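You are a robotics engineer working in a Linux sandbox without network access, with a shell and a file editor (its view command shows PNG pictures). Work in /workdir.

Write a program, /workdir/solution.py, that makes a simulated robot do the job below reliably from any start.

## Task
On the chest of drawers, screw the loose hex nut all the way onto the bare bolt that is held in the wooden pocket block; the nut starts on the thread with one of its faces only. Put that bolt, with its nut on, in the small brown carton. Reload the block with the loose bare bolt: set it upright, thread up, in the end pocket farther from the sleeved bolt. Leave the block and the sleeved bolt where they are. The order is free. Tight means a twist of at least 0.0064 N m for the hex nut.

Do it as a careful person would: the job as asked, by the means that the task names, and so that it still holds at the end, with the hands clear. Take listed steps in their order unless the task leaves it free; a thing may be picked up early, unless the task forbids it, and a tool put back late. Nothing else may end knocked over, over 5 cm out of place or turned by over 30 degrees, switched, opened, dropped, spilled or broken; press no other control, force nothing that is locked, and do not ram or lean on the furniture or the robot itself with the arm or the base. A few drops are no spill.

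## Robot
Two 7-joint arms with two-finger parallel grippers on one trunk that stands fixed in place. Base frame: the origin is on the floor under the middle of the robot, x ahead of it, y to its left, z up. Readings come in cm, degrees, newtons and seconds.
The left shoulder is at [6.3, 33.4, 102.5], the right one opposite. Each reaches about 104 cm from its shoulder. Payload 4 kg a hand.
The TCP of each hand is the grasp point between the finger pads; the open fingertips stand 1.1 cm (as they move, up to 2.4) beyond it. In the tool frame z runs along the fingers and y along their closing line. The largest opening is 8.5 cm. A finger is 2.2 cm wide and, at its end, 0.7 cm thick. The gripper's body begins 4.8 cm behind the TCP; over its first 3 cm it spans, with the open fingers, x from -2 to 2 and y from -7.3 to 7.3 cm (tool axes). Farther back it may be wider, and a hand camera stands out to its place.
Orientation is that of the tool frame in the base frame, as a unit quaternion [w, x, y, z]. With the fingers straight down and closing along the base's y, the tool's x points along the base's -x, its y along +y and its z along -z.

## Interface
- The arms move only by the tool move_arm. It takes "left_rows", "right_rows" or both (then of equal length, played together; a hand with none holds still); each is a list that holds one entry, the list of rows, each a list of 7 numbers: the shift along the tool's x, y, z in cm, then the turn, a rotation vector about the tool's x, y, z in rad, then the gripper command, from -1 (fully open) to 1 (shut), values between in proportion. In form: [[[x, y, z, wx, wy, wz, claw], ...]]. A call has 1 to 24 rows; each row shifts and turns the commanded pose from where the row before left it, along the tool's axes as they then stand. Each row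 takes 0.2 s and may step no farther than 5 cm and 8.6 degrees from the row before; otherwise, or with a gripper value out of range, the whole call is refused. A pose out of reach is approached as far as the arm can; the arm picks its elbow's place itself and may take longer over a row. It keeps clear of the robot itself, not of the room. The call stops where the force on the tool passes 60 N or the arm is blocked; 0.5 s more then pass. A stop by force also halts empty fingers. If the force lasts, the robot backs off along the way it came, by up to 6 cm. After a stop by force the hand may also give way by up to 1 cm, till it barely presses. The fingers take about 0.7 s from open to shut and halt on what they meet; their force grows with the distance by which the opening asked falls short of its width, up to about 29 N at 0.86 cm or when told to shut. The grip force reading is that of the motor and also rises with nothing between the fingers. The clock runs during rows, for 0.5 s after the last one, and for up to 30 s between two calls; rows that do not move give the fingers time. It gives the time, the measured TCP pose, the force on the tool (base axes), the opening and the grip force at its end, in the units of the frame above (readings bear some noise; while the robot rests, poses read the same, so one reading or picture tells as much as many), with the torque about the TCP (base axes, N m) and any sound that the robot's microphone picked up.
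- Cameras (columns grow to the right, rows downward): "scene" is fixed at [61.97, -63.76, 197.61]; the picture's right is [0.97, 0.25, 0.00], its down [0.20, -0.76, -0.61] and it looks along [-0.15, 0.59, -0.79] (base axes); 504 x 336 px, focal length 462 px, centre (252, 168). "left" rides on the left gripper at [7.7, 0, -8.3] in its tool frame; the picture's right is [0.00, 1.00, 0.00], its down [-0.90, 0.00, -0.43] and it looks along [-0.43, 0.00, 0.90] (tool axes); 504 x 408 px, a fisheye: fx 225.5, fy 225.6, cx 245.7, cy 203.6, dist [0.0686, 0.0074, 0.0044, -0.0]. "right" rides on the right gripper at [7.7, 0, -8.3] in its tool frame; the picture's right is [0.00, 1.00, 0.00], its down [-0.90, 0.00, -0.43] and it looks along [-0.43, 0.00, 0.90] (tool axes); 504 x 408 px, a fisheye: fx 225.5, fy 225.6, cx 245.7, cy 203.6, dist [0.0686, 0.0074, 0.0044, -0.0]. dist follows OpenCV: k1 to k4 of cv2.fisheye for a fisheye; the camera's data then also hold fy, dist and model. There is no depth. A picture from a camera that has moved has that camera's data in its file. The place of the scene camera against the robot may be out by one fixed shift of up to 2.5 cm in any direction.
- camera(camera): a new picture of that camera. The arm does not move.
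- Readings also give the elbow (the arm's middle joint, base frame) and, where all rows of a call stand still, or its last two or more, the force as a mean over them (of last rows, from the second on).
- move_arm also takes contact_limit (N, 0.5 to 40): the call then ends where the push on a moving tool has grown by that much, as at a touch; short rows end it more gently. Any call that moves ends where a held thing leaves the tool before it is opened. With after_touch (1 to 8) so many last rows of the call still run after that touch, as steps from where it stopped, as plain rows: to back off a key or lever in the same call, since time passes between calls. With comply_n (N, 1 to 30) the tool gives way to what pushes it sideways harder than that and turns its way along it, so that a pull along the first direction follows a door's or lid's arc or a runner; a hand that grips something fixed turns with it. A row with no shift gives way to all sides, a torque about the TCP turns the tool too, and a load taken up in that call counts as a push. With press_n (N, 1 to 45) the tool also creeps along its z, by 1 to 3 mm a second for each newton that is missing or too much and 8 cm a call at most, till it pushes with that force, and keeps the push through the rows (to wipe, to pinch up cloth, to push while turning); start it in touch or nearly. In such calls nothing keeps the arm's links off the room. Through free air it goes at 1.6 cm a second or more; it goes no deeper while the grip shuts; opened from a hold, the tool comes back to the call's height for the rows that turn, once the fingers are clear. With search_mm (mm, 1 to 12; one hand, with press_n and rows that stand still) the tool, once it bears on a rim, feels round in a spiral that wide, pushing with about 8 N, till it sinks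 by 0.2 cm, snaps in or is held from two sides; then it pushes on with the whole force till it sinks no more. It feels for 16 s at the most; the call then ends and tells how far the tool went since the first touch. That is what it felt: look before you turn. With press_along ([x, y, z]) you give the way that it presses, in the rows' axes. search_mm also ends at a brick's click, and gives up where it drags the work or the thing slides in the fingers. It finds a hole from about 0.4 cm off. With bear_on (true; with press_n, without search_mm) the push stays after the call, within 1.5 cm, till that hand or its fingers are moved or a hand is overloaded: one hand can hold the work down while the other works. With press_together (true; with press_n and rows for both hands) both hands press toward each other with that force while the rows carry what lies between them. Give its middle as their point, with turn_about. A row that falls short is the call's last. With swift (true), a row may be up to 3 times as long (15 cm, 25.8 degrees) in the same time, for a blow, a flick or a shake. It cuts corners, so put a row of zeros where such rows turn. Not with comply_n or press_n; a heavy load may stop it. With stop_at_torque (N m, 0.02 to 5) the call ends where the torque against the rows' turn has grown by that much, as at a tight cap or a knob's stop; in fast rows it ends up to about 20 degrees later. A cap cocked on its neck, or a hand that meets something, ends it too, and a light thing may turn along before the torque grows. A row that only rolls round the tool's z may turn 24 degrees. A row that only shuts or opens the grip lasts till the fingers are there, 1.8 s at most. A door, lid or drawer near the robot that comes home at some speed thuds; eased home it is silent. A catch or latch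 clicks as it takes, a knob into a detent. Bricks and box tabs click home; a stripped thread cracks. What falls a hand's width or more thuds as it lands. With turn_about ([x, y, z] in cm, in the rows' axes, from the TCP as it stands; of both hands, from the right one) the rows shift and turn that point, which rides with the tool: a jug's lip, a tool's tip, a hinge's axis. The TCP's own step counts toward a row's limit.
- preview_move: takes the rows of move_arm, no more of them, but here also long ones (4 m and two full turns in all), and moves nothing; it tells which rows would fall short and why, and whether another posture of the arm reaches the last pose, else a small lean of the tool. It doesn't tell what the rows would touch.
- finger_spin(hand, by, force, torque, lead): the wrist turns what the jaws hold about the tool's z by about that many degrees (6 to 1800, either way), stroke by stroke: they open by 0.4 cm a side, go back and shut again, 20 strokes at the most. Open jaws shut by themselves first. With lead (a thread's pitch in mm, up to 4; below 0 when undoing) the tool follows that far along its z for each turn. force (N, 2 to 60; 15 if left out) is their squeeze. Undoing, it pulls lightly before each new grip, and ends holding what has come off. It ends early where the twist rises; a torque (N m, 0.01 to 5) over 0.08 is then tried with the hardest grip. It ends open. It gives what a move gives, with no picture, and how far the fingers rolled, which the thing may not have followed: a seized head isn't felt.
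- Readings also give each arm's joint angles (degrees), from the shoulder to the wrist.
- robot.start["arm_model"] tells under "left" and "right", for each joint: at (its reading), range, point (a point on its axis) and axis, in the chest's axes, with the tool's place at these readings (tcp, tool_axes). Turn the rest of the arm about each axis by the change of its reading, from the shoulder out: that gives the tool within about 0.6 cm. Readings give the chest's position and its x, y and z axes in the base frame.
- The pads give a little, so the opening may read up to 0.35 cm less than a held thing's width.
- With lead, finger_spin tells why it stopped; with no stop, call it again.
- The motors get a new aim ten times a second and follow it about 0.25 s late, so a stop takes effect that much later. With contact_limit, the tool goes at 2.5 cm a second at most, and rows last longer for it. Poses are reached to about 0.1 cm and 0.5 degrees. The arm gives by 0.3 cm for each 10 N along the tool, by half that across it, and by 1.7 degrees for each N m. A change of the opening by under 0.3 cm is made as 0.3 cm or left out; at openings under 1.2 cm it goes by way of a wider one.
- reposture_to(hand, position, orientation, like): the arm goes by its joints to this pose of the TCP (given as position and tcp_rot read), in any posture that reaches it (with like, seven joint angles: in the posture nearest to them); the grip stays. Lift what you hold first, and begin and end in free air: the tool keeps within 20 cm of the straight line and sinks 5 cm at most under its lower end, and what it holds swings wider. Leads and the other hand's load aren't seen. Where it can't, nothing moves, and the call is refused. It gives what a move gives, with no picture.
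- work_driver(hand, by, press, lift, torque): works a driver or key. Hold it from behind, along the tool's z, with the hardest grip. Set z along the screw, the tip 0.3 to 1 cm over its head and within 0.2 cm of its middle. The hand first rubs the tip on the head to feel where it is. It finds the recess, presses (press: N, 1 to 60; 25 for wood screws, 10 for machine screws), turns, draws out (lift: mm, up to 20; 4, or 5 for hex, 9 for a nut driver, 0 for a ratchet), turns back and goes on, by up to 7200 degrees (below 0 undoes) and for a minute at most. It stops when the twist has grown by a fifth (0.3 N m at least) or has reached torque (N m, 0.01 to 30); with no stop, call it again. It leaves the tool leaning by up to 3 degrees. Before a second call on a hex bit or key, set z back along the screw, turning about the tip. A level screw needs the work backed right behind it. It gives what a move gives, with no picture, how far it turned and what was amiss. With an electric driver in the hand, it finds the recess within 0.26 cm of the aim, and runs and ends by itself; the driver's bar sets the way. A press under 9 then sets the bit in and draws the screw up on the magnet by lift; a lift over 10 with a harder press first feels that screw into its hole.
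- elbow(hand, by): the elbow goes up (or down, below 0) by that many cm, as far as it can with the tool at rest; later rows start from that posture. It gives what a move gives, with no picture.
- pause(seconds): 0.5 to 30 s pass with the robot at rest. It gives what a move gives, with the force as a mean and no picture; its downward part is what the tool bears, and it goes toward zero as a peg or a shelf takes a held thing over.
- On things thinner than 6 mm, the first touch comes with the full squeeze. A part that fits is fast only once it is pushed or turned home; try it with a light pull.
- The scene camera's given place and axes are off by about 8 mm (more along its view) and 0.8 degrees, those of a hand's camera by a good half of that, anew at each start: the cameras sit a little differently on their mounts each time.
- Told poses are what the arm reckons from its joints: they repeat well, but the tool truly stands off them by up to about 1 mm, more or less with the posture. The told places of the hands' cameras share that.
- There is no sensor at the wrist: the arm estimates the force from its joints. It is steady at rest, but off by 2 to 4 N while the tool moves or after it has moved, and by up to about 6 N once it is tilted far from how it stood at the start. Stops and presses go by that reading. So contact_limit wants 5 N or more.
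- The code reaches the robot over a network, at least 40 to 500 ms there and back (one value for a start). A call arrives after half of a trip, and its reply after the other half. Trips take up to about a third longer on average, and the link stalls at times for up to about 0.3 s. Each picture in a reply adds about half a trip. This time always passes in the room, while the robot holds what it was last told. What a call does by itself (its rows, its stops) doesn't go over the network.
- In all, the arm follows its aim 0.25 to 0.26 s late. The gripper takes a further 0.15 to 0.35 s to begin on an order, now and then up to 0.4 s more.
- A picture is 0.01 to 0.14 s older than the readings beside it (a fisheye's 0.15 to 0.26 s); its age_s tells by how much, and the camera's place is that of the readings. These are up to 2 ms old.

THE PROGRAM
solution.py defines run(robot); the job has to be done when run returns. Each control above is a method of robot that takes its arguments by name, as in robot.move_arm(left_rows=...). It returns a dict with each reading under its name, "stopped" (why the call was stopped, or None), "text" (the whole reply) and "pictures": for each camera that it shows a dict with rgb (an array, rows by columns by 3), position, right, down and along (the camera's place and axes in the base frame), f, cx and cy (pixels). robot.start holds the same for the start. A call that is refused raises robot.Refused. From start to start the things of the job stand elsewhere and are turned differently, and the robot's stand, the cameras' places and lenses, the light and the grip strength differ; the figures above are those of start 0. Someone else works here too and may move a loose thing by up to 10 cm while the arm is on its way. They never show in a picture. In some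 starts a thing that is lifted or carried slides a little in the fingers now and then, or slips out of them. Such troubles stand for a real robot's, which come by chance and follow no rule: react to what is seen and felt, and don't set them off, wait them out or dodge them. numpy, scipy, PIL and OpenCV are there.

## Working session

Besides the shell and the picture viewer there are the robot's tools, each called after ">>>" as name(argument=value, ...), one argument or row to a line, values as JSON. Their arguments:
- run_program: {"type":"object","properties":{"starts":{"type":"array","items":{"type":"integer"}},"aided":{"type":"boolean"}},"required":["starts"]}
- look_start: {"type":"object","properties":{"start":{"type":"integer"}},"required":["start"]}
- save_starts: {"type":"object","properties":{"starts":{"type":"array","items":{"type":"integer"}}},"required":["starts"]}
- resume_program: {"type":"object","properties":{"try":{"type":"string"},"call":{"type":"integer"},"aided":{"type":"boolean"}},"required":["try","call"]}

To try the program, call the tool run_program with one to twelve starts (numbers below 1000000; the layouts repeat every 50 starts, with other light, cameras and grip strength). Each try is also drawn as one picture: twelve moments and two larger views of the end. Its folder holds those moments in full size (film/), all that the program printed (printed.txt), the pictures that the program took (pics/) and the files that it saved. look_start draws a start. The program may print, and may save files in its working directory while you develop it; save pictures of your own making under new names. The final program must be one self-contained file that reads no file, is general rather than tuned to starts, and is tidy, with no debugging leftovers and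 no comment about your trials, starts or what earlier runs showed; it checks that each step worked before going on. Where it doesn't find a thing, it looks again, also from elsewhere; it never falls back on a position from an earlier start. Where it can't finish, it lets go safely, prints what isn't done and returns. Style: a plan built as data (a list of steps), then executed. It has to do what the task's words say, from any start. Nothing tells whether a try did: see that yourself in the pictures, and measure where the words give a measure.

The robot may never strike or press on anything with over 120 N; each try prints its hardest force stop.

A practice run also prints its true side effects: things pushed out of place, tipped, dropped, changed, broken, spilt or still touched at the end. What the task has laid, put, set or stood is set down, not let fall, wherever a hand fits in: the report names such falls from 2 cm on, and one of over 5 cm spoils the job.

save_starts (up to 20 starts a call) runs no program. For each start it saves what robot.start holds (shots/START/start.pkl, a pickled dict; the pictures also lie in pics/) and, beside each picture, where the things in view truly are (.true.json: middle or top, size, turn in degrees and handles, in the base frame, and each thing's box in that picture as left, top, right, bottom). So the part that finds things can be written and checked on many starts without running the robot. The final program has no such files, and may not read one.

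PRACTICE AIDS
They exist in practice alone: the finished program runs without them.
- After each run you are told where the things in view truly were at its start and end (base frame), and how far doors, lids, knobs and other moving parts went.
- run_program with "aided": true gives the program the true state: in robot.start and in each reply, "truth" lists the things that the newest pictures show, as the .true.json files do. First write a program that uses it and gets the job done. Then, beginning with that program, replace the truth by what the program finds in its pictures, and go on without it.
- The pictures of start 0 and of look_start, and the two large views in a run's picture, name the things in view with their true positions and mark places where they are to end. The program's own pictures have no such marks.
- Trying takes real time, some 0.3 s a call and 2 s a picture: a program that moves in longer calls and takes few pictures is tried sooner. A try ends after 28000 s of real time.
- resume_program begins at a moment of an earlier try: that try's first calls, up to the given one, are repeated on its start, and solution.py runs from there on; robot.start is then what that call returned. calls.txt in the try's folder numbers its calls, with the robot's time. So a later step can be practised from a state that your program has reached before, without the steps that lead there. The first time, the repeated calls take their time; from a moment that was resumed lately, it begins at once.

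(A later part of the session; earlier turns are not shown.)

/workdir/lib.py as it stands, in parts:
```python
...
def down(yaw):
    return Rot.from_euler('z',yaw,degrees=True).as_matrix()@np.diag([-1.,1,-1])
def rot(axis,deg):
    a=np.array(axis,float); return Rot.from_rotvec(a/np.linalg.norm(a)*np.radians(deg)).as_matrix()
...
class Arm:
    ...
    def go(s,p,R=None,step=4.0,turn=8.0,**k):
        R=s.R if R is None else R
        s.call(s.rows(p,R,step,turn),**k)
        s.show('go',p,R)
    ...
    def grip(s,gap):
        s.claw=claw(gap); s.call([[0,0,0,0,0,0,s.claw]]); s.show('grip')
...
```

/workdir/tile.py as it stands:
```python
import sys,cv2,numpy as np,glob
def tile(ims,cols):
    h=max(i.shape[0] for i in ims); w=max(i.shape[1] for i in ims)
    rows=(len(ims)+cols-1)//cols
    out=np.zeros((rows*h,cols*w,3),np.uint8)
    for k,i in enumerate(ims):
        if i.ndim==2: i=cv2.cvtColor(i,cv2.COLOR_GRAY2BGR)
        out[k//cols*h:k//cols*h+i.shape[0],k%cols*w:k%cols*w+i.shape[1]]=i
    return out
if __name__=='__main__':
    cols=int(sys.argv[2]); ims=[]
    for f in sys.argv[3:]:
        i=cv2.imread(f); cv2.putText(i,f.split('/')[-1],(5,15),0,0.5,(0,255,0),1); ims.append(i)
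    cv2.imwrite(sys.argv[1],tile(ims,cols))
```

```bash
cd /workdir && cut -c1-250 runs/008_start3/printed.txt | head -48
```

```text
[-0.42261826  0.         -0.90630779]
go t 2.4 err [-0.03 -0.02 -0.01] [0.   0.   0.23] F [-0.1, 1.6, 0.0] M [-0.21, 0.0, -0.08] [23.8, 22.9, 3.0, 58.4, -1.1, 98.7, 159.0] [21.29, -26.91, 141.19]
   pause t 3.6 err [-0.04 -0.02 -0.01] [0.   0.   0.23] F [-0.1, 1.6, -0.1] M [-0.19, 0.01, -0.06] [23.8, 22.9, 3.0, 58.4, -1.1, 98.7, 159.0] [21.19, -26.89, 141.19]
   pause t 4.9 err [-0.04 -0.02 -0.01] [0.   0.   0.23] F [-0.1, 1.4, -0.1] M [-0.16, 0.0, -0.08] [23.8, 22.9, 3.0, 58.4, -1.1, 98.7, 159.0] [21.19, -26.89, 141.19]
   zero t 6.8 err [-0.04 -0.02  0.  ] [0.   0.   0.23] F [-0.1, 1.5, 0.0] M [-0.2, -0.01, -0.07] [23.8, 22.9, 3.0, 58.4, -1.1, 98.7, 159.0] [21.19, -26.89, 141.19]
go t 8.1 err [-2.1  -1.71  2.78] [  1.85 -10.35  -8.18] F [-0.1, 0.1, -0.4] M [-0.05, 0.02, -0.03] [20.7, 42.2, -5.2, 35.0, 1.4, 117.2, 167.0] [32.58, -23.5, 133.71]
   pause t 9.3 err [-2.1  -1.71  2.77] [  1.86 -10.47  -8.17] F [-0.1, 0.1, -0.1] M [-0.02, 0.0, -0.03] [20.7, 42.2, -5.2, 35.1, 1.3, 117.2, 167.0] [32.58, -23.5, 133.71]
   pause t 10.6 err [-2.1  -1.71  2.77] [  1.86 -10.47  -8.17] F [-0.1, 0.1, -0.1] M [-0.03, -0.01, -0.04] [20.7, 42.2, -5.2, 35.1, 1.3, 117.2, 167.0] [32.58, -23.5, 133.71]
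   zero t 11.7 err [-2.1  -1.71  2.77] [  1.86 -10.47  -8.17] F [-0.1, 0.1, -0.2] M [-0.05, -0.02, -0.03] [20.7, 42.2, -5.2, 35.1, 1.3, 117.2, 167.0] [32.58, -23.5, 133.71]
go t 12.6 err [-2.09 -1.69  2.78] [  1.86 -10.47  -8.17] F [0.7, 0.1, -0.1] M [-0.06, 0.12, -0.04] [20.7, 42.4, -5.2, 34.6, 1.4, 117.4, 167.1] [32.71, -23.5, 133.59]
   pause t 13.8 err [-2.09 -1.69  2.77] [  1.86 -10.47  -8.17] F [0.6, 0.1, -0.1] M [-0.07, 0.11, -0.04] [20.7, 42.4, -5.2, 34.7, 1.4, 117.4, 167.1] [32.71, -23.5, 133.59]
   pause t 15.1 err [-2.09 -1.69  2.77] [  1.86 -10.47  -8.17] F [0.6, 0.1, -0.1] M [-0.07, 0.1, -0.05] [20.7, 42.4, -5.2, 34.7, 1.4, 117.4, 167.1] [32.71, -23.5, 133.59]
   zero t 16.3 err [-2.09 -1.69  2.77] [  1.86 -10.47  -8.17] F [0.8, 0.1, -0.2] M [-0.07, 0.13, -0.04] [20.7, 42.4, -5.2, 34.7, 1.4, 117.4, 167.1] [32.71, -23.5, 133.59]
go t 17.2 err [-2.08 -1.7   2.76] [  1.85 -10.35  -8.18] F [1.2, 0.7, -0.6] M [-0.18, 0.22, 0.01] [20.7, 42.6, -5.1, 34.2, 1.4, 117.6, 167.1] [32.77, -23.5, 133.5]
   pause t 18.4 err [-2.08 -1.7   2.76] [  1.86 -10.47  -8.17] F [1.1, 0.7, -0.4] M [-0.18, 0.2, 0.02] [20.7, 42.6, -5.1, 34.2, 1.4, 117.6, 167.1] [32.77, -23.5, 133.5]
   pause t 19.7 err [-2.08 -1.7   2.76] [  1.86 -10.47  -8.17] F [1.1, 0.7, -0.4] M [-0.18, 0.22, 0.01] [20.7, 42.6, -5.1, 34.2, 1.4, 117.6, 167.1] [32.77, -23.5, 133.5]
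   zero t 20.8 err [-2.08 -1.7   2.76] [  1.86 -10.47  -8.17] F [1.1, 0.7, -0.4] M [-0.19, 0.19, 0.01] [20.7, 42.6, -5.1, 34.2, 1.4, 117.6, 167.1] [32.77, -23.5, 133.5]
go t 21.7 err [-2.09 -1.7   2.77] [  1.86 -10.47  -8.17] F [0.8, 0.6, -0.4] M [-0.19, 0.18, 0.0] [20.6, 42.5, -5.2, 34.4, 1.4, 117.5, 167.2] [32.77, -23.5, 133.5]
   pause t 22.9 err [-2.09 -1.69  2.77] [  1.86 -10.47  -8.17] F [0.9, 0.7, -0.3] M [-0.19, 0.18, -0.02] [20.6, 42.5, -5.2, 34.4, 1.4, 117.5, 167.2] [32.77, -23.5, 133.5]
   pause t 24.1 err [-2.09 -1.69  2.77] [  1.86 -10.47  -8.17] F [0.9, 0.7, -0.2] M [-0.19, 0.18, -0.02] [20.6, 42.5, -5.2, 34.4, 1.4, 117.5, 167.2] [32.77, -23.5, 133.5]
   zero t 25.3 err [-2.09 -1.69  2.77] [  1.86 -10.47  -8.17] F [0.9, 0.7, -0.2] M [-0.17, 0.18, -0.01] [20.6, 42.5, -5.2, 34.4, 1.4, 117.5, 167.2] [32.77, -23.5, 133.5]
go t 26.2 err [-2.09 -1.67  2.74] [  1.85 -10.35  -8.18] F [0.6, 0.4, 0.4] M [-0.18, 0.14, 0.08] [20.6, 42.5, -5.2, 34.7, 1.4, 117.3, 167.2] [32.77, -23.5, 133.5]
   pause t 27.5 err [-2.1  -1.67  2.77] [  1.86 -10.47  -8.17] F [0.7, 0.5, 0.4] M [-0.17, 0.14, 0.09] [20.6, 42.5, -5.2, 34.7, 1.4, 117.3, 167.2] [32.79, -23.52, 133.6]
   pause t 28.7 err [-2.09 -1.67  2.76] [  1.85 -10.35  -8.18] F [0.8, 0.5, 0.4] M [-0.16, 0.13, 0.05] [20.6, 42.5, -5.2, 34.7, 1.4, 117.3, 167.2] [32.81, -23.49, 133.5]
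   zero t 29.8 err [-2.09 -1.67  2.76] [  1.86 -10.47  -8.17] F [0.7, 0.5, 0.4] M [-0.16, 0.12, 0.06] [20.6, 42.5, -5.2, 34.7, 1.4, 117.3, 167.2] [32.81, -23.49, 133.5]
go t 31.1 err [-2.19 -1.8   2.69] [  5.86  -9.69 -47.49] F [0.1, 0.6, 0.0] M [-0.13, 0.0, 0.04] [21.5, 42.5, -9.2, 35.1, 8.1, 117.3, 175.4] [32.59, -23.11, 133.6]
   pause t 32.3 err [-2.21 -1.78  2.7 ] [  5.86  -9.69 -47.49] F [0.1, 0.6, 0.1] M [-0.13, -0.01, 0.05] [21.6, 42.5, -9.1, 35.1, 8.0, 117.3, 175.4] [32.59, -23.11, 133.6]
   pause t 33.5 err [-2.21 -1.78  2.7 ] [  5.86  -9.69 -47.49] F [0.1, 0.6, 0.0] M [-0.12, -0.01, 0.05] [21.6, 42.5, -9.1, 35.1, 8.0, 117.3, 175.4] [32.59, -23.11, 133.6]
   zero t 34.7 err [-2.21 -1.78  2.7 ] [  5.86  -9.69 -47.49] F [0.1, 0.6, 0.1] M [-0.11, -0.02, 0.05] [21.6, 42.5, -9.1, 35.1, 8.0, 117.3, 175.4] [32.59, -23.11, 133.6]
go t 38.3 err [-2.24 -1.78  2.67] [  5.75  -9.62 -47.51] F [-1.9, 1.3, 1.2] M [-0.22, -0.05, -0.17] [8.7, 16.2, 0.3, 83.0, -26.5, 69.4, 93.3] [17.69, -31.81, 142.91]
   pause t 39.5 err [-2.23 -1.76  2.66] [  5.76  -9.65 -47.35] F [-2.2, 0.9, 1.2] M [-0.16, -0.08, -0.18] [8.7, 16.2, 0.3, 82.9, -26.5, 69.4, 93.4] [17.69, -31.81, 142.91]
   pause t 40.7 err [-2.23 -1.76  2.67] [  5.76  -9.65 -47.35] F [-2.2, 0.9, 1.2] M [-0.16, -0.08, -0.19] [8.7, 16.2, 0.3, 82.9, -26.5, 69.4, 93.4] [17.69, -31.81, 142.91]
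   zero t 41.9 err [-2.23 -1.75  2.67] [  5.76  -9.65 -47.35] F [-2.2, 0.9, 1.2] M [-0.14, -0.1, -0.18] [8.7, 16.2, 0.3, 82.9, -26.5, 69.4, 93.4] [17.69, -31.81, 142.91]
go t 44.2 err [-2.22 -1.76  2.71] [  5.74  -9.59 -47.28] F [-0.7, 0.8, -0.2] M [-0.12, -0.04, -0.05] [10.9, 34.3, -7.2, 50.7, -11.7, 102.4, 135.0] [29.3, -29.09, 137.31]
   pause t 45.4 err [-2.22 -1.77  2.71] [  5.74  -9.59 -47.28] F [-0.6, 0.6, -0.2] M [-0.08, -0.02, -0.05] [10.9, 34.3, -7.2, 50.7, -11.7, 102.4, 135.0] [29.3, -29.09, 137.31]
   pause t 46.6 err [-2.22 -1.77  2.71] [  5.74  -9.59 -47.28] F [-0.6, 0.6, -0.2] M [-0.1, -0.03, -0.06] [10.9, 34.3, -7.2, 50.7, -11.7, 102.4, 135.0] [29.3, -29.09, 137.31]
   zero t 47.8 err [-2.22 -1.77  2.71] [  5.74  -9.59 -47.28] F [-0.6, 0.6, -0.2] M [-0.09, -0.02, -0.07] [10.9, 34.3, -7.2, 50.7, -11.7, 102.4, 135.0] [29.3, -29.09, 137.31]
go t 49.9 err [-2.21 -1.71  2.62] [  5.74  -9.75 -47.08] F [0.1, -0.3, 1.2] M [0.06, 0.01, 0.0] [38.8, 12.5, -1.6, 91.4, 34.0, 60.8, 98.3] [13.41, -27.71, 143.58]
   pause t 51.1 err [-2.2  -1.72  2.58] [  5.6   -9.66 -47.12] F [0.0, -0.2, 1.0] M [0.06, 0.0, -0.02] [38.7, 12.6, -1.6, 91.3, 33.9, 60.9, 98.3] [13.5, -27.7, 143.49]
   pause t 52.4 err [-2.21 -1.72  2.59] [  5.6   -9.66 -47.12] F [-0.1, -0.2, 1.0] M [0.06, 0.0, -0.01] [38.7, 12.6, -1.6, 91.3, 33.9, 60.9, 98.3] [13.5, -27.7, 143.49]
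   zero t 53.5 err [-2.21 -1.72  2.58] [  5.6   -9.66 -47.12] F [-0.1, -0.1, 1.1] M [0.05, -0.02, -0.03] [38.7, 12.6, -1.6, 91.3, 33.9, 60.9, 98.3] [13.5, -27.7, 143.49]
go t 55.1 err [-4.61  3.18  1.37] [  5.79  -9.69 -47.26] F [0.4, 0.9, 0.1] M [-0.14, -0.01, -0.11] [30.0, 10.9, -1.5, 73.7, 4.7, 85.3, 101.2] [13.21, -29.49, 143.81]
   pause t 56.3 err [-4.61  3.18  1.36] [  5.91  -9.57 -47.26] F [0.3, 1.3, 0.0] M [-0.19, 0.0, -0.14] [29.9, 11.0, -1.5, 73.6, 4.6, 85.4, 101.3] [13.21, -29.49, 143.81]
   pause t 57.6 err [-4.62  3.17  1.37] [  5.91  -9.57 -47.26] F [0.3, 1.2, 0.0] M [-0.19, 0.0, -0.13] [29.9, 11.0, -1.5, 73.6, 4.6, 85.4, 101.3] [13.21, -29.49, 143.81]
   zero t 58.7 err [-4.62  3.17  1.37] [  5.91  -9.57 -47.26] F [0.3, 1.3, 0.0] M [-0.19, 0.01, -0.15] [29.9, 11.0, -1.5, 73.6, 4.6, 85.4, 101.3] [13.21, -29.49, 143.81]
clock: 58.7
left_position: [34.95, 13.88, 123.02]
left_tcp_rot: [0.0, 0.0, 1.0, 0.0]
```

```bash
cd /workdir && cat > solution.py <<'E'
import sys
sys.path.insert(0,'/workdir')
from lib import *
def run(robot):
    a=Arm(robot,'right'); b=Arm(robot,'left')
    a.go([40,-12,112],down(0))
    a.grip(1.0)
    # left camera looks along -y at the right hand
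    Rl=down(-90)@rot([0,1,0],-64.5)
    b.go([40,25,125],down(0))
    b.go([40,22,125],down(-45)@rot([0,1,0],-30))
    b.go([40,10,120],Rl)
    robot.camera(camera='left')
    for y in (-45,-90,-135,-180):
        a.go([40,-12,112],down(y))
        robot.camera(camera='left')
    a.go([40,-12,112],down(-90))
    a.grip(3.0);robot.camera(camera='left')
    robot.camera(camera='scene')
E
```

```text
(no output)
```

>>> run_program(
  starts=[3],
  aided=true,
)

```text
start 3: the program ran to its end; ended at 27 s after 18 calls; force stops 0; side effects: none; picture: runs/009_start3/film.png
truly, at the start (base frame, cm): cone bolt middle [71.8, -10.9, 99.4], turned 135.0 degrees; small carton middle [63.6, 24.7, 97.5], turned -15.0 degrees; cone bolt middle [66.0, -20.1, 95.5], turned -45.0 degrees; first pocket of the block top [71.8, -10.9, 96.2], turned 135.0 degrees; expansion sleeve middle [61.2, -0.3, 99.5], turned -165.0 degrees; pocket block middle [62.9, -2.1, 96.2], turned 135.0 degrees
truly, at the end (base frame, cm): cone bolt middle [71.8, -10.9, 99.4], turned 135.0 degrees; small carton middle [63.6, 24.7, 97.5], turned -15.0 degrees; cone bolt middle [66.0, -20.1, 95.5], turned -45.0 degrees; first pocket of the block top [71.8, -10.9, 96.2], turned 135.0 degrees; flat washer middle [61.2, -0.3, 102.1], turned -165.0 degrees; expansion sleeve middle [61.2, -0.3, 99.5], turned -165.0 degrees; sleeved and washered bolt middle [61.2, -0.3, 99.4], turned -165.0 degrees; pocket block middle [62.9, -2.1, 96.2], turned 135.0 degrees; hex nut middle [73.5, 1.4, 95.3], turned 45.0 degrees
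go right t 1.2 p [ 40.   -12.   111.92]  err [ 0.    0.   -0.08] 0.40 F [-0.6, 0.6, 1.0] M [-0.07, -0.2, 0.03] gap 8.52 gf 0.1 J [31.2, 12.0, -0.5, 79.5, 0.2, 88.9, 148.5] stop None []
grip right t 3.3 p [ 40.01 -12.   111.99]  F [-0.4, 1.0, 0.4] M [-0.11, -0.14, -0.01] gap 1.0 gf 0.2 J [31.2, 11.8, -0.4, 79.5, 0.1, 88.8, 148.2] stop None []
go left t 5.0 p [ 39.97  25.07 125.05]  err [-0.03  0.07  0.05] 0.11 F [0.2, -1.5, -1.0] M [0.08, -0.09, 0.06] gap 8.52 gf 0.0 J [18.3, 7.7, 7.0, 60.2, -1.1, 112.1, 168.2] stop None []
go left t 10.4 p [ 39.98  21.86 125.  ]  err [-0.02 -0.14  0.  ] 0.33 F [1.1, -1.2, 0.4] M [0.0, 0.15, -0.06] gap 8.52 gf 0.1 J [-61.3, 39.2, -134.5, 84.7, 40.8, 92.1, 164.8] stop None []
go left t 12.7 p [ 39.93  10.04 119.97]  err [-0.07  0.04 -0.03] 0.51 F [1.8, -5.6, 3.6] M [0.52, 0.08, -0.35] gap 8.52 gf 0.0 J [-26.0, 85.9, -155.2, 103.0, 64.7, 85.8, 175.2] stop None []
go right t 14.9 p [ 40.01 -12.   112.  ]  err [0.01 0.   0.  ] 0.16 F [0.4, 1.1, -0.3] M [-0.07, 0.2, 0.04] gap 1.0 gf 0.1 J [34.5, 11.6, 4.0, 79.7, -1.0, 88.7, 104.4] stop None []
go right t 17.4 p [ 39.97 -12.02 112.  ]  err [-0.03 -0.02  0.  ] 0.14 F [0.8, 1.1, -0.5] M [-0.26, 0.17, 0.02] gap 1.0 gf 0.1 J [38.0, 11.6, 8.5, 79.9, -1.9, 88.8, 60.3] stop None []
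go right t 19.6 p [ 39.99 -12.02 112.02]  err [-0.01 -0.02  0.02] 0.26 F [0.5, 0.8, 0.4] M [-0.13, 0.05, 0.02] gap 1.0 gf 0.1 J [44.4, 11.6, 16.8, 80.1, -3.5, 88.9, 17.2] stop None []
go right t 21.8 p [ 39.98 -11.99 112.01]  err [-0.02  0.01  0.01] 0.54 F [0.5, 0.5, -0.3] M [-0.11, -0.04, 0.04] gap 1.0 gf 0.1 J [48.4, 11.7, 21.3, 80.2, -3.9, 88.8, -27.1] stop None []
go right t 25.2 p [ 40.01 -12.03 112.  ]  err [ 0.01 -0.03  0.  ] 0.20 F [-0.1, 0.4, 0.2] M [-0.1, -0.04, 0.11] gap 1.0 gf 0.1 J [37.7, 11.5, 8.0, 79.9, -1.6, 88.6, 60.0] stop None []
grip right t 26.5 p [ 39.99 -12.03 112.01]  F [-0.1, 0.4, 0.3] M [-0.12, -0.06, 0.1] gap 3.0 gf 0.0 J [37.7, 11.5, 8.0, 79.9, -1.6, 88.6, 59.9] stop None []
```

```bash
cd /workdir && python3 tile.py v/a.png 3 $(ls runs/009_start3/pics/*.png | grep -v 000_ | head -9); ls runs/009_start3/pics
```

```text
000_left.json
000_left.png
000_right.json
000_right.png
000_scene.json
000_scene.png
007_left.json
007_left.png
009_left.json
009_left.png
012_left.json
012_left.png
014_left.json
014_left.png
016_left.json
016_left.png
020_left.json
020_left.png
021_scene.json
021_scene.png
```

View /workdir/v/a.png

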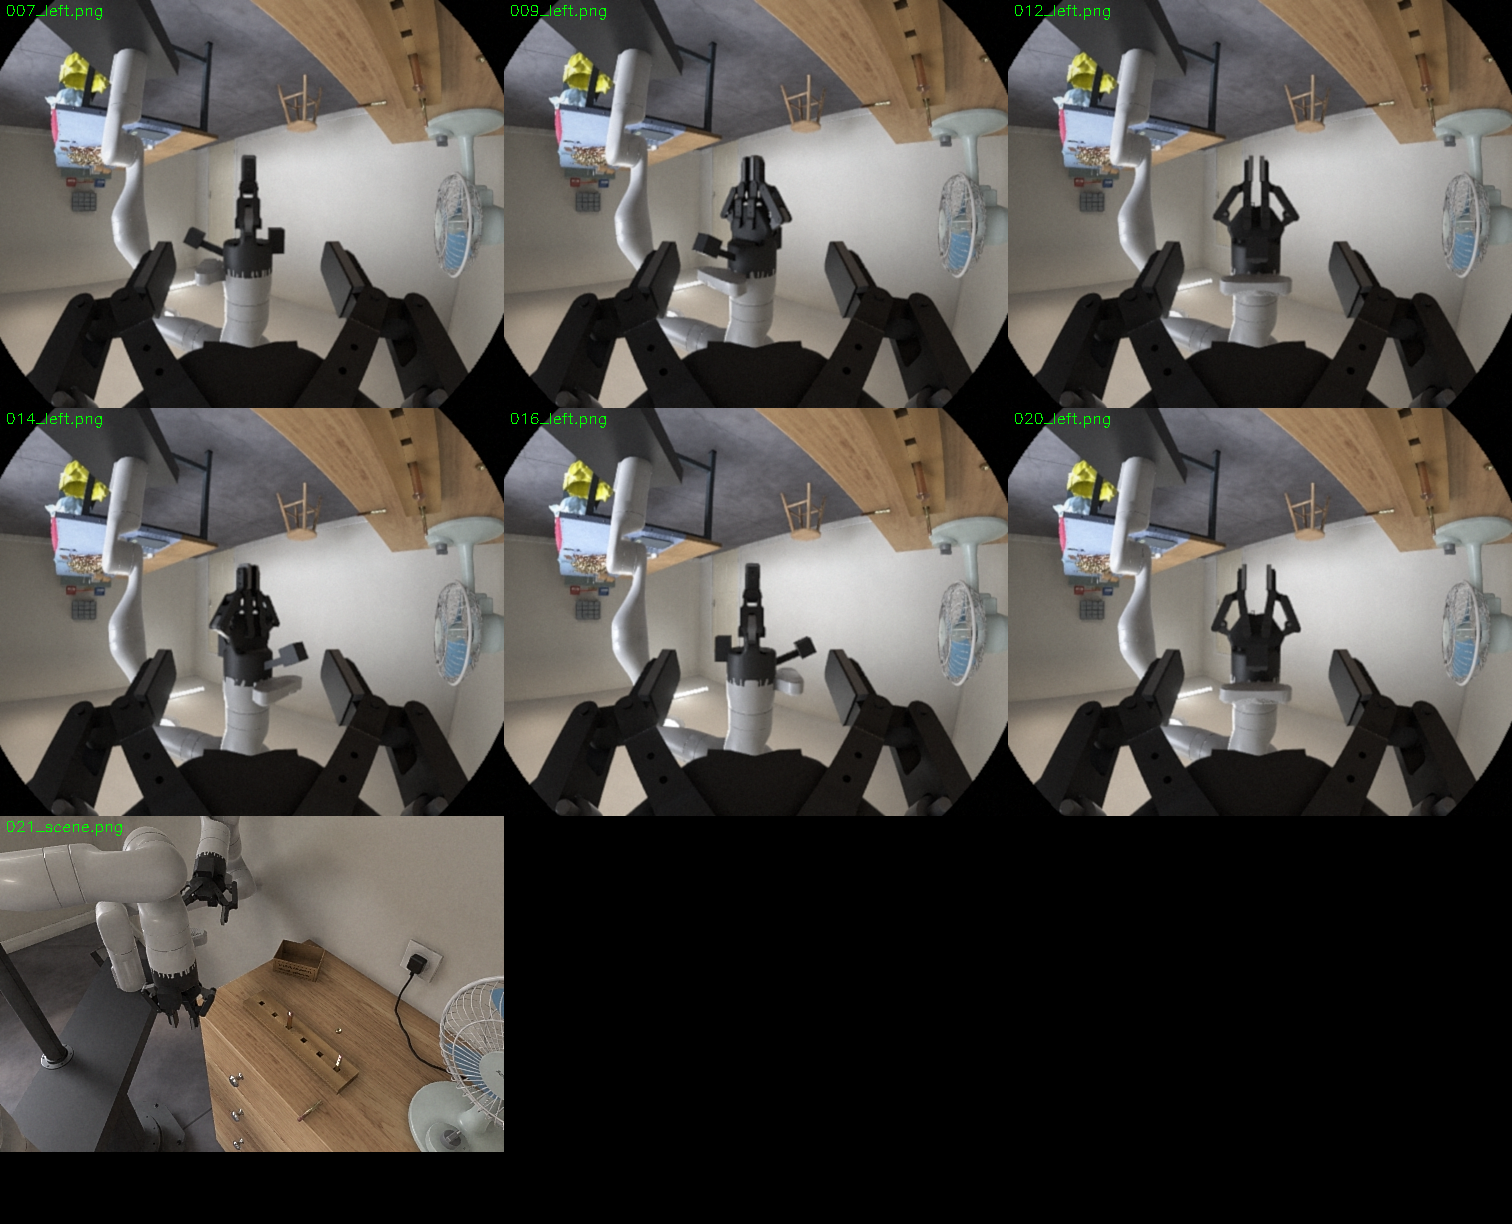

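```bash
cd /workdir && cat > cam.py <<'E'
import numpy as np, cv2, json
def load(png):
    d=json.load(open(png[:-4]+'.json')); d={k:(np.array(v) if isinstance(v,list) else v) for k,v in d.items()}
    d['rgb']=cv2.imread(png)[:,:,::-1].copy(); return d
def project(c,P):
    P=np.asarray(P,float)-c['position']
    x,y,z=P@c['right'],P@c['down'],P@c['along']
    if 'dist' not in c: return np.stack([c['cx']+c['f']*x/z,c['cy']+c['f']*y/z],-1)
    r=np.hypot(x,y)+1e-12; t=np.arctan2(r,z); k=c['dist']; t2=t*t
    d=t*(1+t2*(k[0]+t2*(k[1]+t2*(k[2]+t2*k[3]))))/r
    return np.stack([c['cx']+c['f']*x*d,c['cy']+c['fy']*y*d],-1)
def warp(c,P):
    uv=project(c,P).astype(np.float32); return cv2.remap(c['rgb'],uv[...,0],uv[...,1],cv2.INTER_CUBIC)
E
python3 -c "
from cam import *
from tile import tile
ims=[]
for n in (7,12,20):
    c=load(f'runs/009_start3/pics/{n:03d}_left.png')
    s=22
    X,Z=np.meshgrid(np.arange(-11*s,11*s)/s,np.arange(30*s,-4*s,-1)/s)
    im=warp(c,np.stack([40+X,-12+0*X,112+Z],-1))[:,:,::-1].copy()
    im=np.clip(255*(im/255.)**0.6,0,255).astype(np.uint8)
    for i in range(-10,11,2): cv2.line(im,((i+11)*s,0),((i+11)*s,2000),(0,200,0),1); cv2.putText(im,str(i),((i+11)*s,12),0,.4,(0,0,255))
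    for i in range(-4,30,2): cv2.line(im,(0,(30-i)*s),(2000,(30-i)*s),(0,200,0),1); cv2.putText(im,str(i),(0,(30-i)*s),0,.4,(0,0,255))
    ims.append(im)
cv2.imwrite('v/a.png',tile(ims,3))
"
```

```text
(no output)
```

View /workdir/v/a.png

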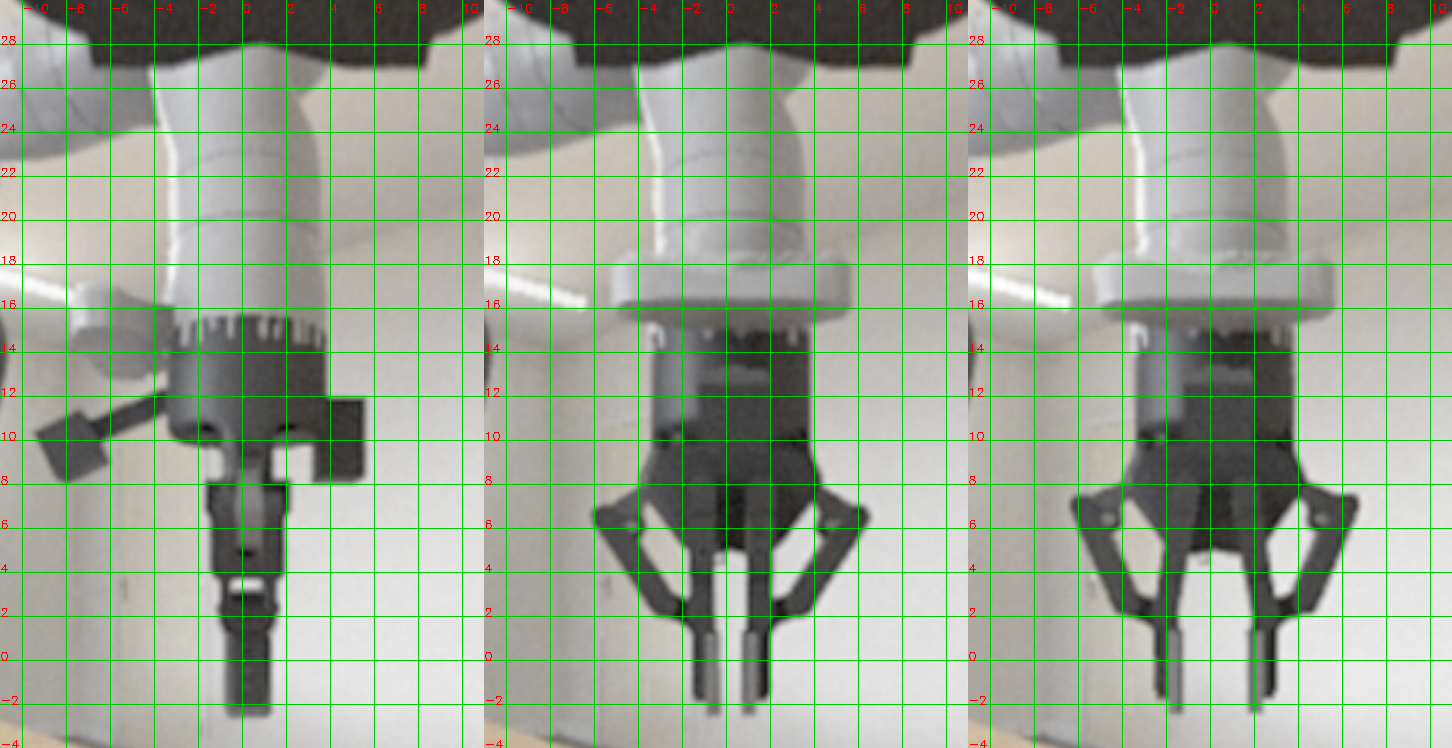

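```bash
cd /workdir && cat > lib2.py <<'E'
import numpy as np, time
from scipy.spatial.transform import Rotation as Rot
UP=np.array([0,0,1.])
def q2R(q): return Rot.from_quat([q[1],q[2],q[3],q[0]]).as_matrix()
def rot(axis,deg):
    a=np.array(axis,float); return Rot.from_rotvec(a/np.linalg.norm(a)*np.radians(deg)).as_matrix()
def frame(h,t): return rot(UP,h)@rot([0,1,0],-t)@np.diag([1.,-1,-1])
def claw(gap): return float(np.clip(1-2*gap/8.5,-1,1))
def extra(r): return [l for l in r['text'].split('\n') if not l.startswith(('left','right_','chest','clock','right joints'))]
def tr(robot,cam='right',names=('hex nut','cone bolt','pocket block'),show=True):
    r=robot.camera(camera=cam)
    T=r.get('truth',[])
    if show: print('  truth',[(t['name'][:5],t['centre'],t.get('yaw'),t.get('tilt')) for t in T if t['name'] in names])
    return T
class Arm:
    def __init__(s,robot,hand):
        s.r=robot; s.h=hand; s.last=robot.start; s.claw=claw(robot.start[hand+'_finger_gap'])
        if robot.start[hand+'_gripper_force']>10: s.claw=1.0
        s.sync()
    def sync(s): s.ap,s.aR=s.p,s.R
    @property
    def p(s): return np.array(s.last[s.h+'_position'])
    @property
    def R(s): return q2R(s.last[s.h+'_tcp_rot'])
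    @property
    def gap(s): return s.last[s.h+'_finger_gap']
    @property
    def F(s): return np.array(s.last[s.h+'_force'])
    def line(s,p,R,step=3.0,turn=8.0,start=None):
        p0,R0=start or (s.ap,s.aR)
        d=np.array(p,float)-p0; w=Rot.from_matrix(R0.T@R).as_rotvec()
        n=int(max(1,np.ceil(np.linalg.norm(d)/step),np.ceil(np.degrees(np.linalg.norm(w))/turn)))
        return [(p0+d*i/n,R0@Rot.from_rotvec(w*i/n).as_matrix()) for i in range(1,n+1)]
    def play(s,poses,rest=1,tag='go',**k):
        poses=list(poses)+[poses[-1]]*rest
        for i in range(0,len(poses),24):
            rows=[]
            for p,R in poses[i:i+24]:
                rows.append([*map(float,s.aR.T@(p-s.ap)),*map(float,Rot.from_matrix(s.aR.T@R).as_rotvec()),s.claw]); s.ap,s.aR=p,R
            s.last=s.r.move_arm(**{s.h+'_rows':[rows]},**k)
            if s.last['stopped'] or extra(s.last): break
        if tag: s.show(tag)
        if s.last['stopped'] or np.linalg.norm(s.p-s.ap)>1.2 or 'press_n' in k: s.sync()
    def go(s,p,R=None,step=3.0,turn=8.0,**k): s.play(s.line(p,s.aR if R is None else R,step,turn),**k)
    def show(s,tag):
        l=s.last;h=s.h
        print(tag,h[0],'t',l['clock'],s.p,'err',np.round(s.p-s.ap,2),f'{np.degrees(Rot.from_matrix(s.aR.T@s.R).magnitude()):.1f}','F',l[h+'_force'],'M',l[h+'_moment'],'gap',l[h+'_finger_gap'],'gf',l[h+'_gripper_force'],'J',[round(j) for j in l[h+'_joint angles']],extra(l) or '')
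    def grip(s,gap,tag='grip'):
        s.claw=claw(gap); s.play([(s.ap,s.aR)],rest=0,tag=tag)
def give(R,F):
    return R@(np.array([.015,.015,.03])*(R.T@F))
E
cat > solution.py <<'E'
import sys
sys.path.insert(0,'/workdir')
from lib2 import *
def run(robot):
    a=Arm(robot,'right'); b=Arm(robot,'left')
    nut=np.array([73.51,1.43,95.325]); B=np.array([71.75,-10.94,102.7])
    b.go([35,30,122])
    t=30
    a.go(a.p,frame(110,0)); a.go([45,-15,115],frame(45,t))
    R=frame(45,t)
    low=np.array([-1.1,0,2.38])
    corner=nut+[0,0,-0.325+0.06]-0.2*np.array([np.cos(np.radians(45)),np.sin(np.radians(45)),0])
    p=corner-R@low
    a.grip(2.4)
    a.go(p+[0,0,12],R); tr(robot)
    a.go(p+[0,0,1],R); tr(robot)
    a.go(p-[0,0,.6],R,step=.1,contact_limit=6); tr(robot)
    a.go(p+[0,0,.5]);a.sync()
    a.go(p); a.grip(0); tr(robot)
    held=R.T@(nut-p); print('held',held)
    a.go(p+[0,0,10]); tr(robot)
    h0=20
    R=frame(h0+50,t)
    a.go(B+[0,0,2.5]-R@held,R); tr(robot)
    a.go(B+[0,0,0.6]-R@held,R); tr(robot)
    c=B+[0,0,0.27]
    def pose(h,c,f=0): 
        R=frame(h,t); return (c-R@held+give(R,-f*UP),R)
    a.play([pose(h0+50,c+[0,0,z]) for z in (.2,.1,0)]); tr(robot)
    for k in range(14):
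        f=8
        a.play([pose(h0+50,c,f*i/2) for i in (1,2)]+[pose(h0+50-8*i,c-[0,0,.125*8*i/360],f) for i in range(1,16)],tag='turn')
        c=c-[0,0,.125/3]
        a.play([pose(h0-70,c)],tag='ease')
        a.grip(2.4,tag=None); tr(robot,names=('hex nut','cone bolt'))
        held=np.array([0,0,1.4])
        a.play(a.line(*pose(h0-70,c))+[pose(h0-70+8*i,c) for i in range(1,16)],tag='back')
        a.grip(0)
E
```

```text
(no output)
```

>>> run_program(
  starts=[3],
  aided=true,
)

```text
start 3: the program ran to its end; ended at 209 s after 106 calls; force stops 0; side effects: nut is still touched; picture: runs/010_start3/film.png
truly, at the start (base frame, cm): cone bolt middle [71.8, -10.9, 99.4], turned 135.0 degrees; small carton middle [63.6, 24.7, 97.5], turned -15.0 degrees; cone bolt middle [66.0, -20.1, 95.5], turned -45.0 degrees; first pocket of the block top [71.8, -10.9, 96.2], turned 135.0 degrees; expansion sleeve middle [61.2, -0.3, 99.5], turned -165.0 degrees; pocket block middle [62.9, -2.1, 96.2], turned 135.0 degrees
truly, at the end (base frame, cm): cone bolt middle [71.9, -11.4, 99.5], turned 112.0 degrees; small carton middle [63.6, 24.7, 97.5], turned -15.0 degrees; cone bolt middle [66.0, -20.1, 95.5], turned -45.0 degrees; hex nut middle [72.0, -11.4, 102.5], turned -170.0 degrees; pocket block middle [63.1, -2.4, 96.2], turned 135.0 degrees; flat washer middle [61.3, -0.6, 102.0], turned -165.0 degrees; expansion sleeve middle [61.3, -0.6, 99.5], turned -165.0 degrees; sleeved and washered bolt middle [61.3, -0.6, 99.4], turned -165.0 degrees; top chest drawer middle [74.8, -10.0, 81.0], slid to 0.0 (shut 0.0, open 34.3); desk fan speed dial middle [90.8, -24.9, 99.7], turned to 0.0 degrees (shut 0.0, open 120.0);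 desk fan middle [96.6, -20.9, 114.9], turned -55.0 degrees; desk fan cord middle [93.7, 0.6, 96.7]; desk fan vanes middle [93.2, -23.3, 121.5], turned to 0.0 degrees (shut 0.0, open 180.0); desk fan plug middle [91.1, 13.3, 109.0], turned -45.0 degrees; second chest drawer middle [74.7, -10.1, 60.4], slid to 0.0 (shut 0.0, open 34.3)
truly, parts that move: top chest drawer slides from 0 (shut) to 343 (open) mm: 0 at the start, 0 to 0 on the way, 0 at the end; desk fan speed dial turns from 0 (shut) to 120 (open) degrees: 0 at the start, 0 to 0 on the way, 0 at the end; desk fan vanes turns from 0 (shut) to 180 (open) degrees: 0 at the start, 0 to 0 on the way, 0 at the end; second chest drawer slides from 0 (shut) to 343 (open) mm: 0 at the start, 0 to 0 on the way, 0 at the end
.36 gf 0.0 J [4, 44, -4, 50, -25, 73, 68] 
grip r t 170.6 [ 71.59 -12.08 103.83] err [ 0.08 -0.48  0.11] 0.3 F [-1.7, 0.8, 0.8] M [-0.18, 0.03, -0.23] gap 1.36 gf 37.2 J [4, 44, -4, 50, -25, 73, 68] 
turn r t 174.8 [ 71.29 -10.71 103.8 ] err [-0.04 -0.27  0.33] 0.6 F [-1.2, 2.7, 5.3] M [0.09, -0.09, -0.14] gap 1.36 gf 36.9 J [44, 56, 48, 34, -11, 87, -67] 
ease r t 176.0 [ 71.27 -10.76 103.81] err [-0.03 -0.36  0.13] 0.8 F [0.0, 3.8, 2.5] M [0.16, -0.2, -0.13] gap 1.36 gf 36.7 J [44, 55, 48, 34, -12, 87, -66] 
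  truth [('cone ', [71.9, -11.3, 99.4], -9.0, 0), ('cone ', [66.0, -20.1, 95.5], -45.0, 92), ('hex n', [71.9, -11.3, 102.5], 69.0, 0)]
back r t 181.9 [ 71.58 -12.1  103.79] err [ 0.07 -0.5   0.11] 0.2 F [-0.7, 0.3, 0.8] M [-0.24, 0.12, -0.13] gap 2.36 gf 0.0 J [4, 44, -4, 50, -25, 73, 68] 
grip r t 183.3 [ 71.58 -12.09 103.78] err [ 0.07 -0.49  0.1 ] 0.2 F [-0.7, 0.3, 0.8] M [-0.21, 0.12, -0.1] gap 1.36 gf 37.2 J [4, 44, -4, 50, -25, 73, 68] 
turn r t 187.6 [ 71.37 -10.75 103.77] err [ 0.04 -0.31  0.34] 0.5 F [-0.4, 3.0, 3.8] M [0.07, -0.03, -0.11] gap 1.36 gf 36.7 J [43, 56, 48, 33, -12, 88, -67] 
ease r t 188.8 [ 71.36 -10.76 103.77] err [ 0.06 -0.36  0.13] 0.4 F [0.4, 2.9, 1.9] M [0.08, -0.09, -0.09] gap 1.36 gf 36.9 J [43, 56, 48, 33, -12, 88, -67] 
  truth [('cone ', [71.9, -11.3, 99.4], -128.0, 0), ('cone ', [66.0, -20.1, 95.5], -45.0, 92), ('hex n', [71.9, -11.3, 102.5], -49.0, 0)]
back r t 194.6 [ 71.55 -12.11 103.74] err [ 0.04 -0.51  0.1 ] 0.3 F [-1.6, 0.8, 1.0] M [-0.2, 0.09, -0.05] gap 2.36 gf 0.1 J [4, 44, -4, 50, -24, 73, 68] 
grip r t 195.9 [ 71.55 -12.09 103.73] err [ 0.04 -0.49  0.09] 0.1 F [-1.4, 0.8, 1.2] M [-0.23, 0.08, -0.06] gap 1.36 gf 36.9 J [4, 44, -4, 50, -24, 73, 68] 
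turn r t 200.2 [ 71.34 -10.76 103.7 ] err [ 0.01 -0.32  0.31] 0.7 F [-0.5, 3.5, 4.9] M [-0.06, -0.06, -0.17] gap 1.36 gf 37.0 J [44, 56, 48, 34, -11, 87, -67] 
ease r t 201.3 [ 71.33 -10.8  103.7 ] err [ 0.03 -0.4   0.1 ] 0.5 F [0.2, 4.0, 2.8] M [0.0, -0.09, -0.15] gap 1.36 gf 36.5 J [43, 56, 48, 34, -11, 87, -67] 
  truth [('cone ', [71.9, -11.4, 99.4], 112.0, 0), ('cone ', [66.0, -20.1, 95.5], -45.0, 92), ('hex n', [71.9, -11.4, 102.5], -170.0, 0)]
back r t 207.0 [ 71.55 -12.13 103.73] err [ 0.04 -0.53  0.13] 0.1 F [-1.6, 0.9, 1.2] M [-0.23, -0.04, -0.15] gap 2.36 gf 0.1 J [5, 44, -3, 50, -26, 73, 68] 
grip r t 208.5 [ 71.55 -12.13 103.71] err [ 0.04 -0.53  0.11] 0.1 F [-1.7, 0.9, 1.2] M [-0.24, -0.07, -0.13] gap 1.36 gf 37.1 J [5, 44, -3, 50, -26, 73, 68]
```

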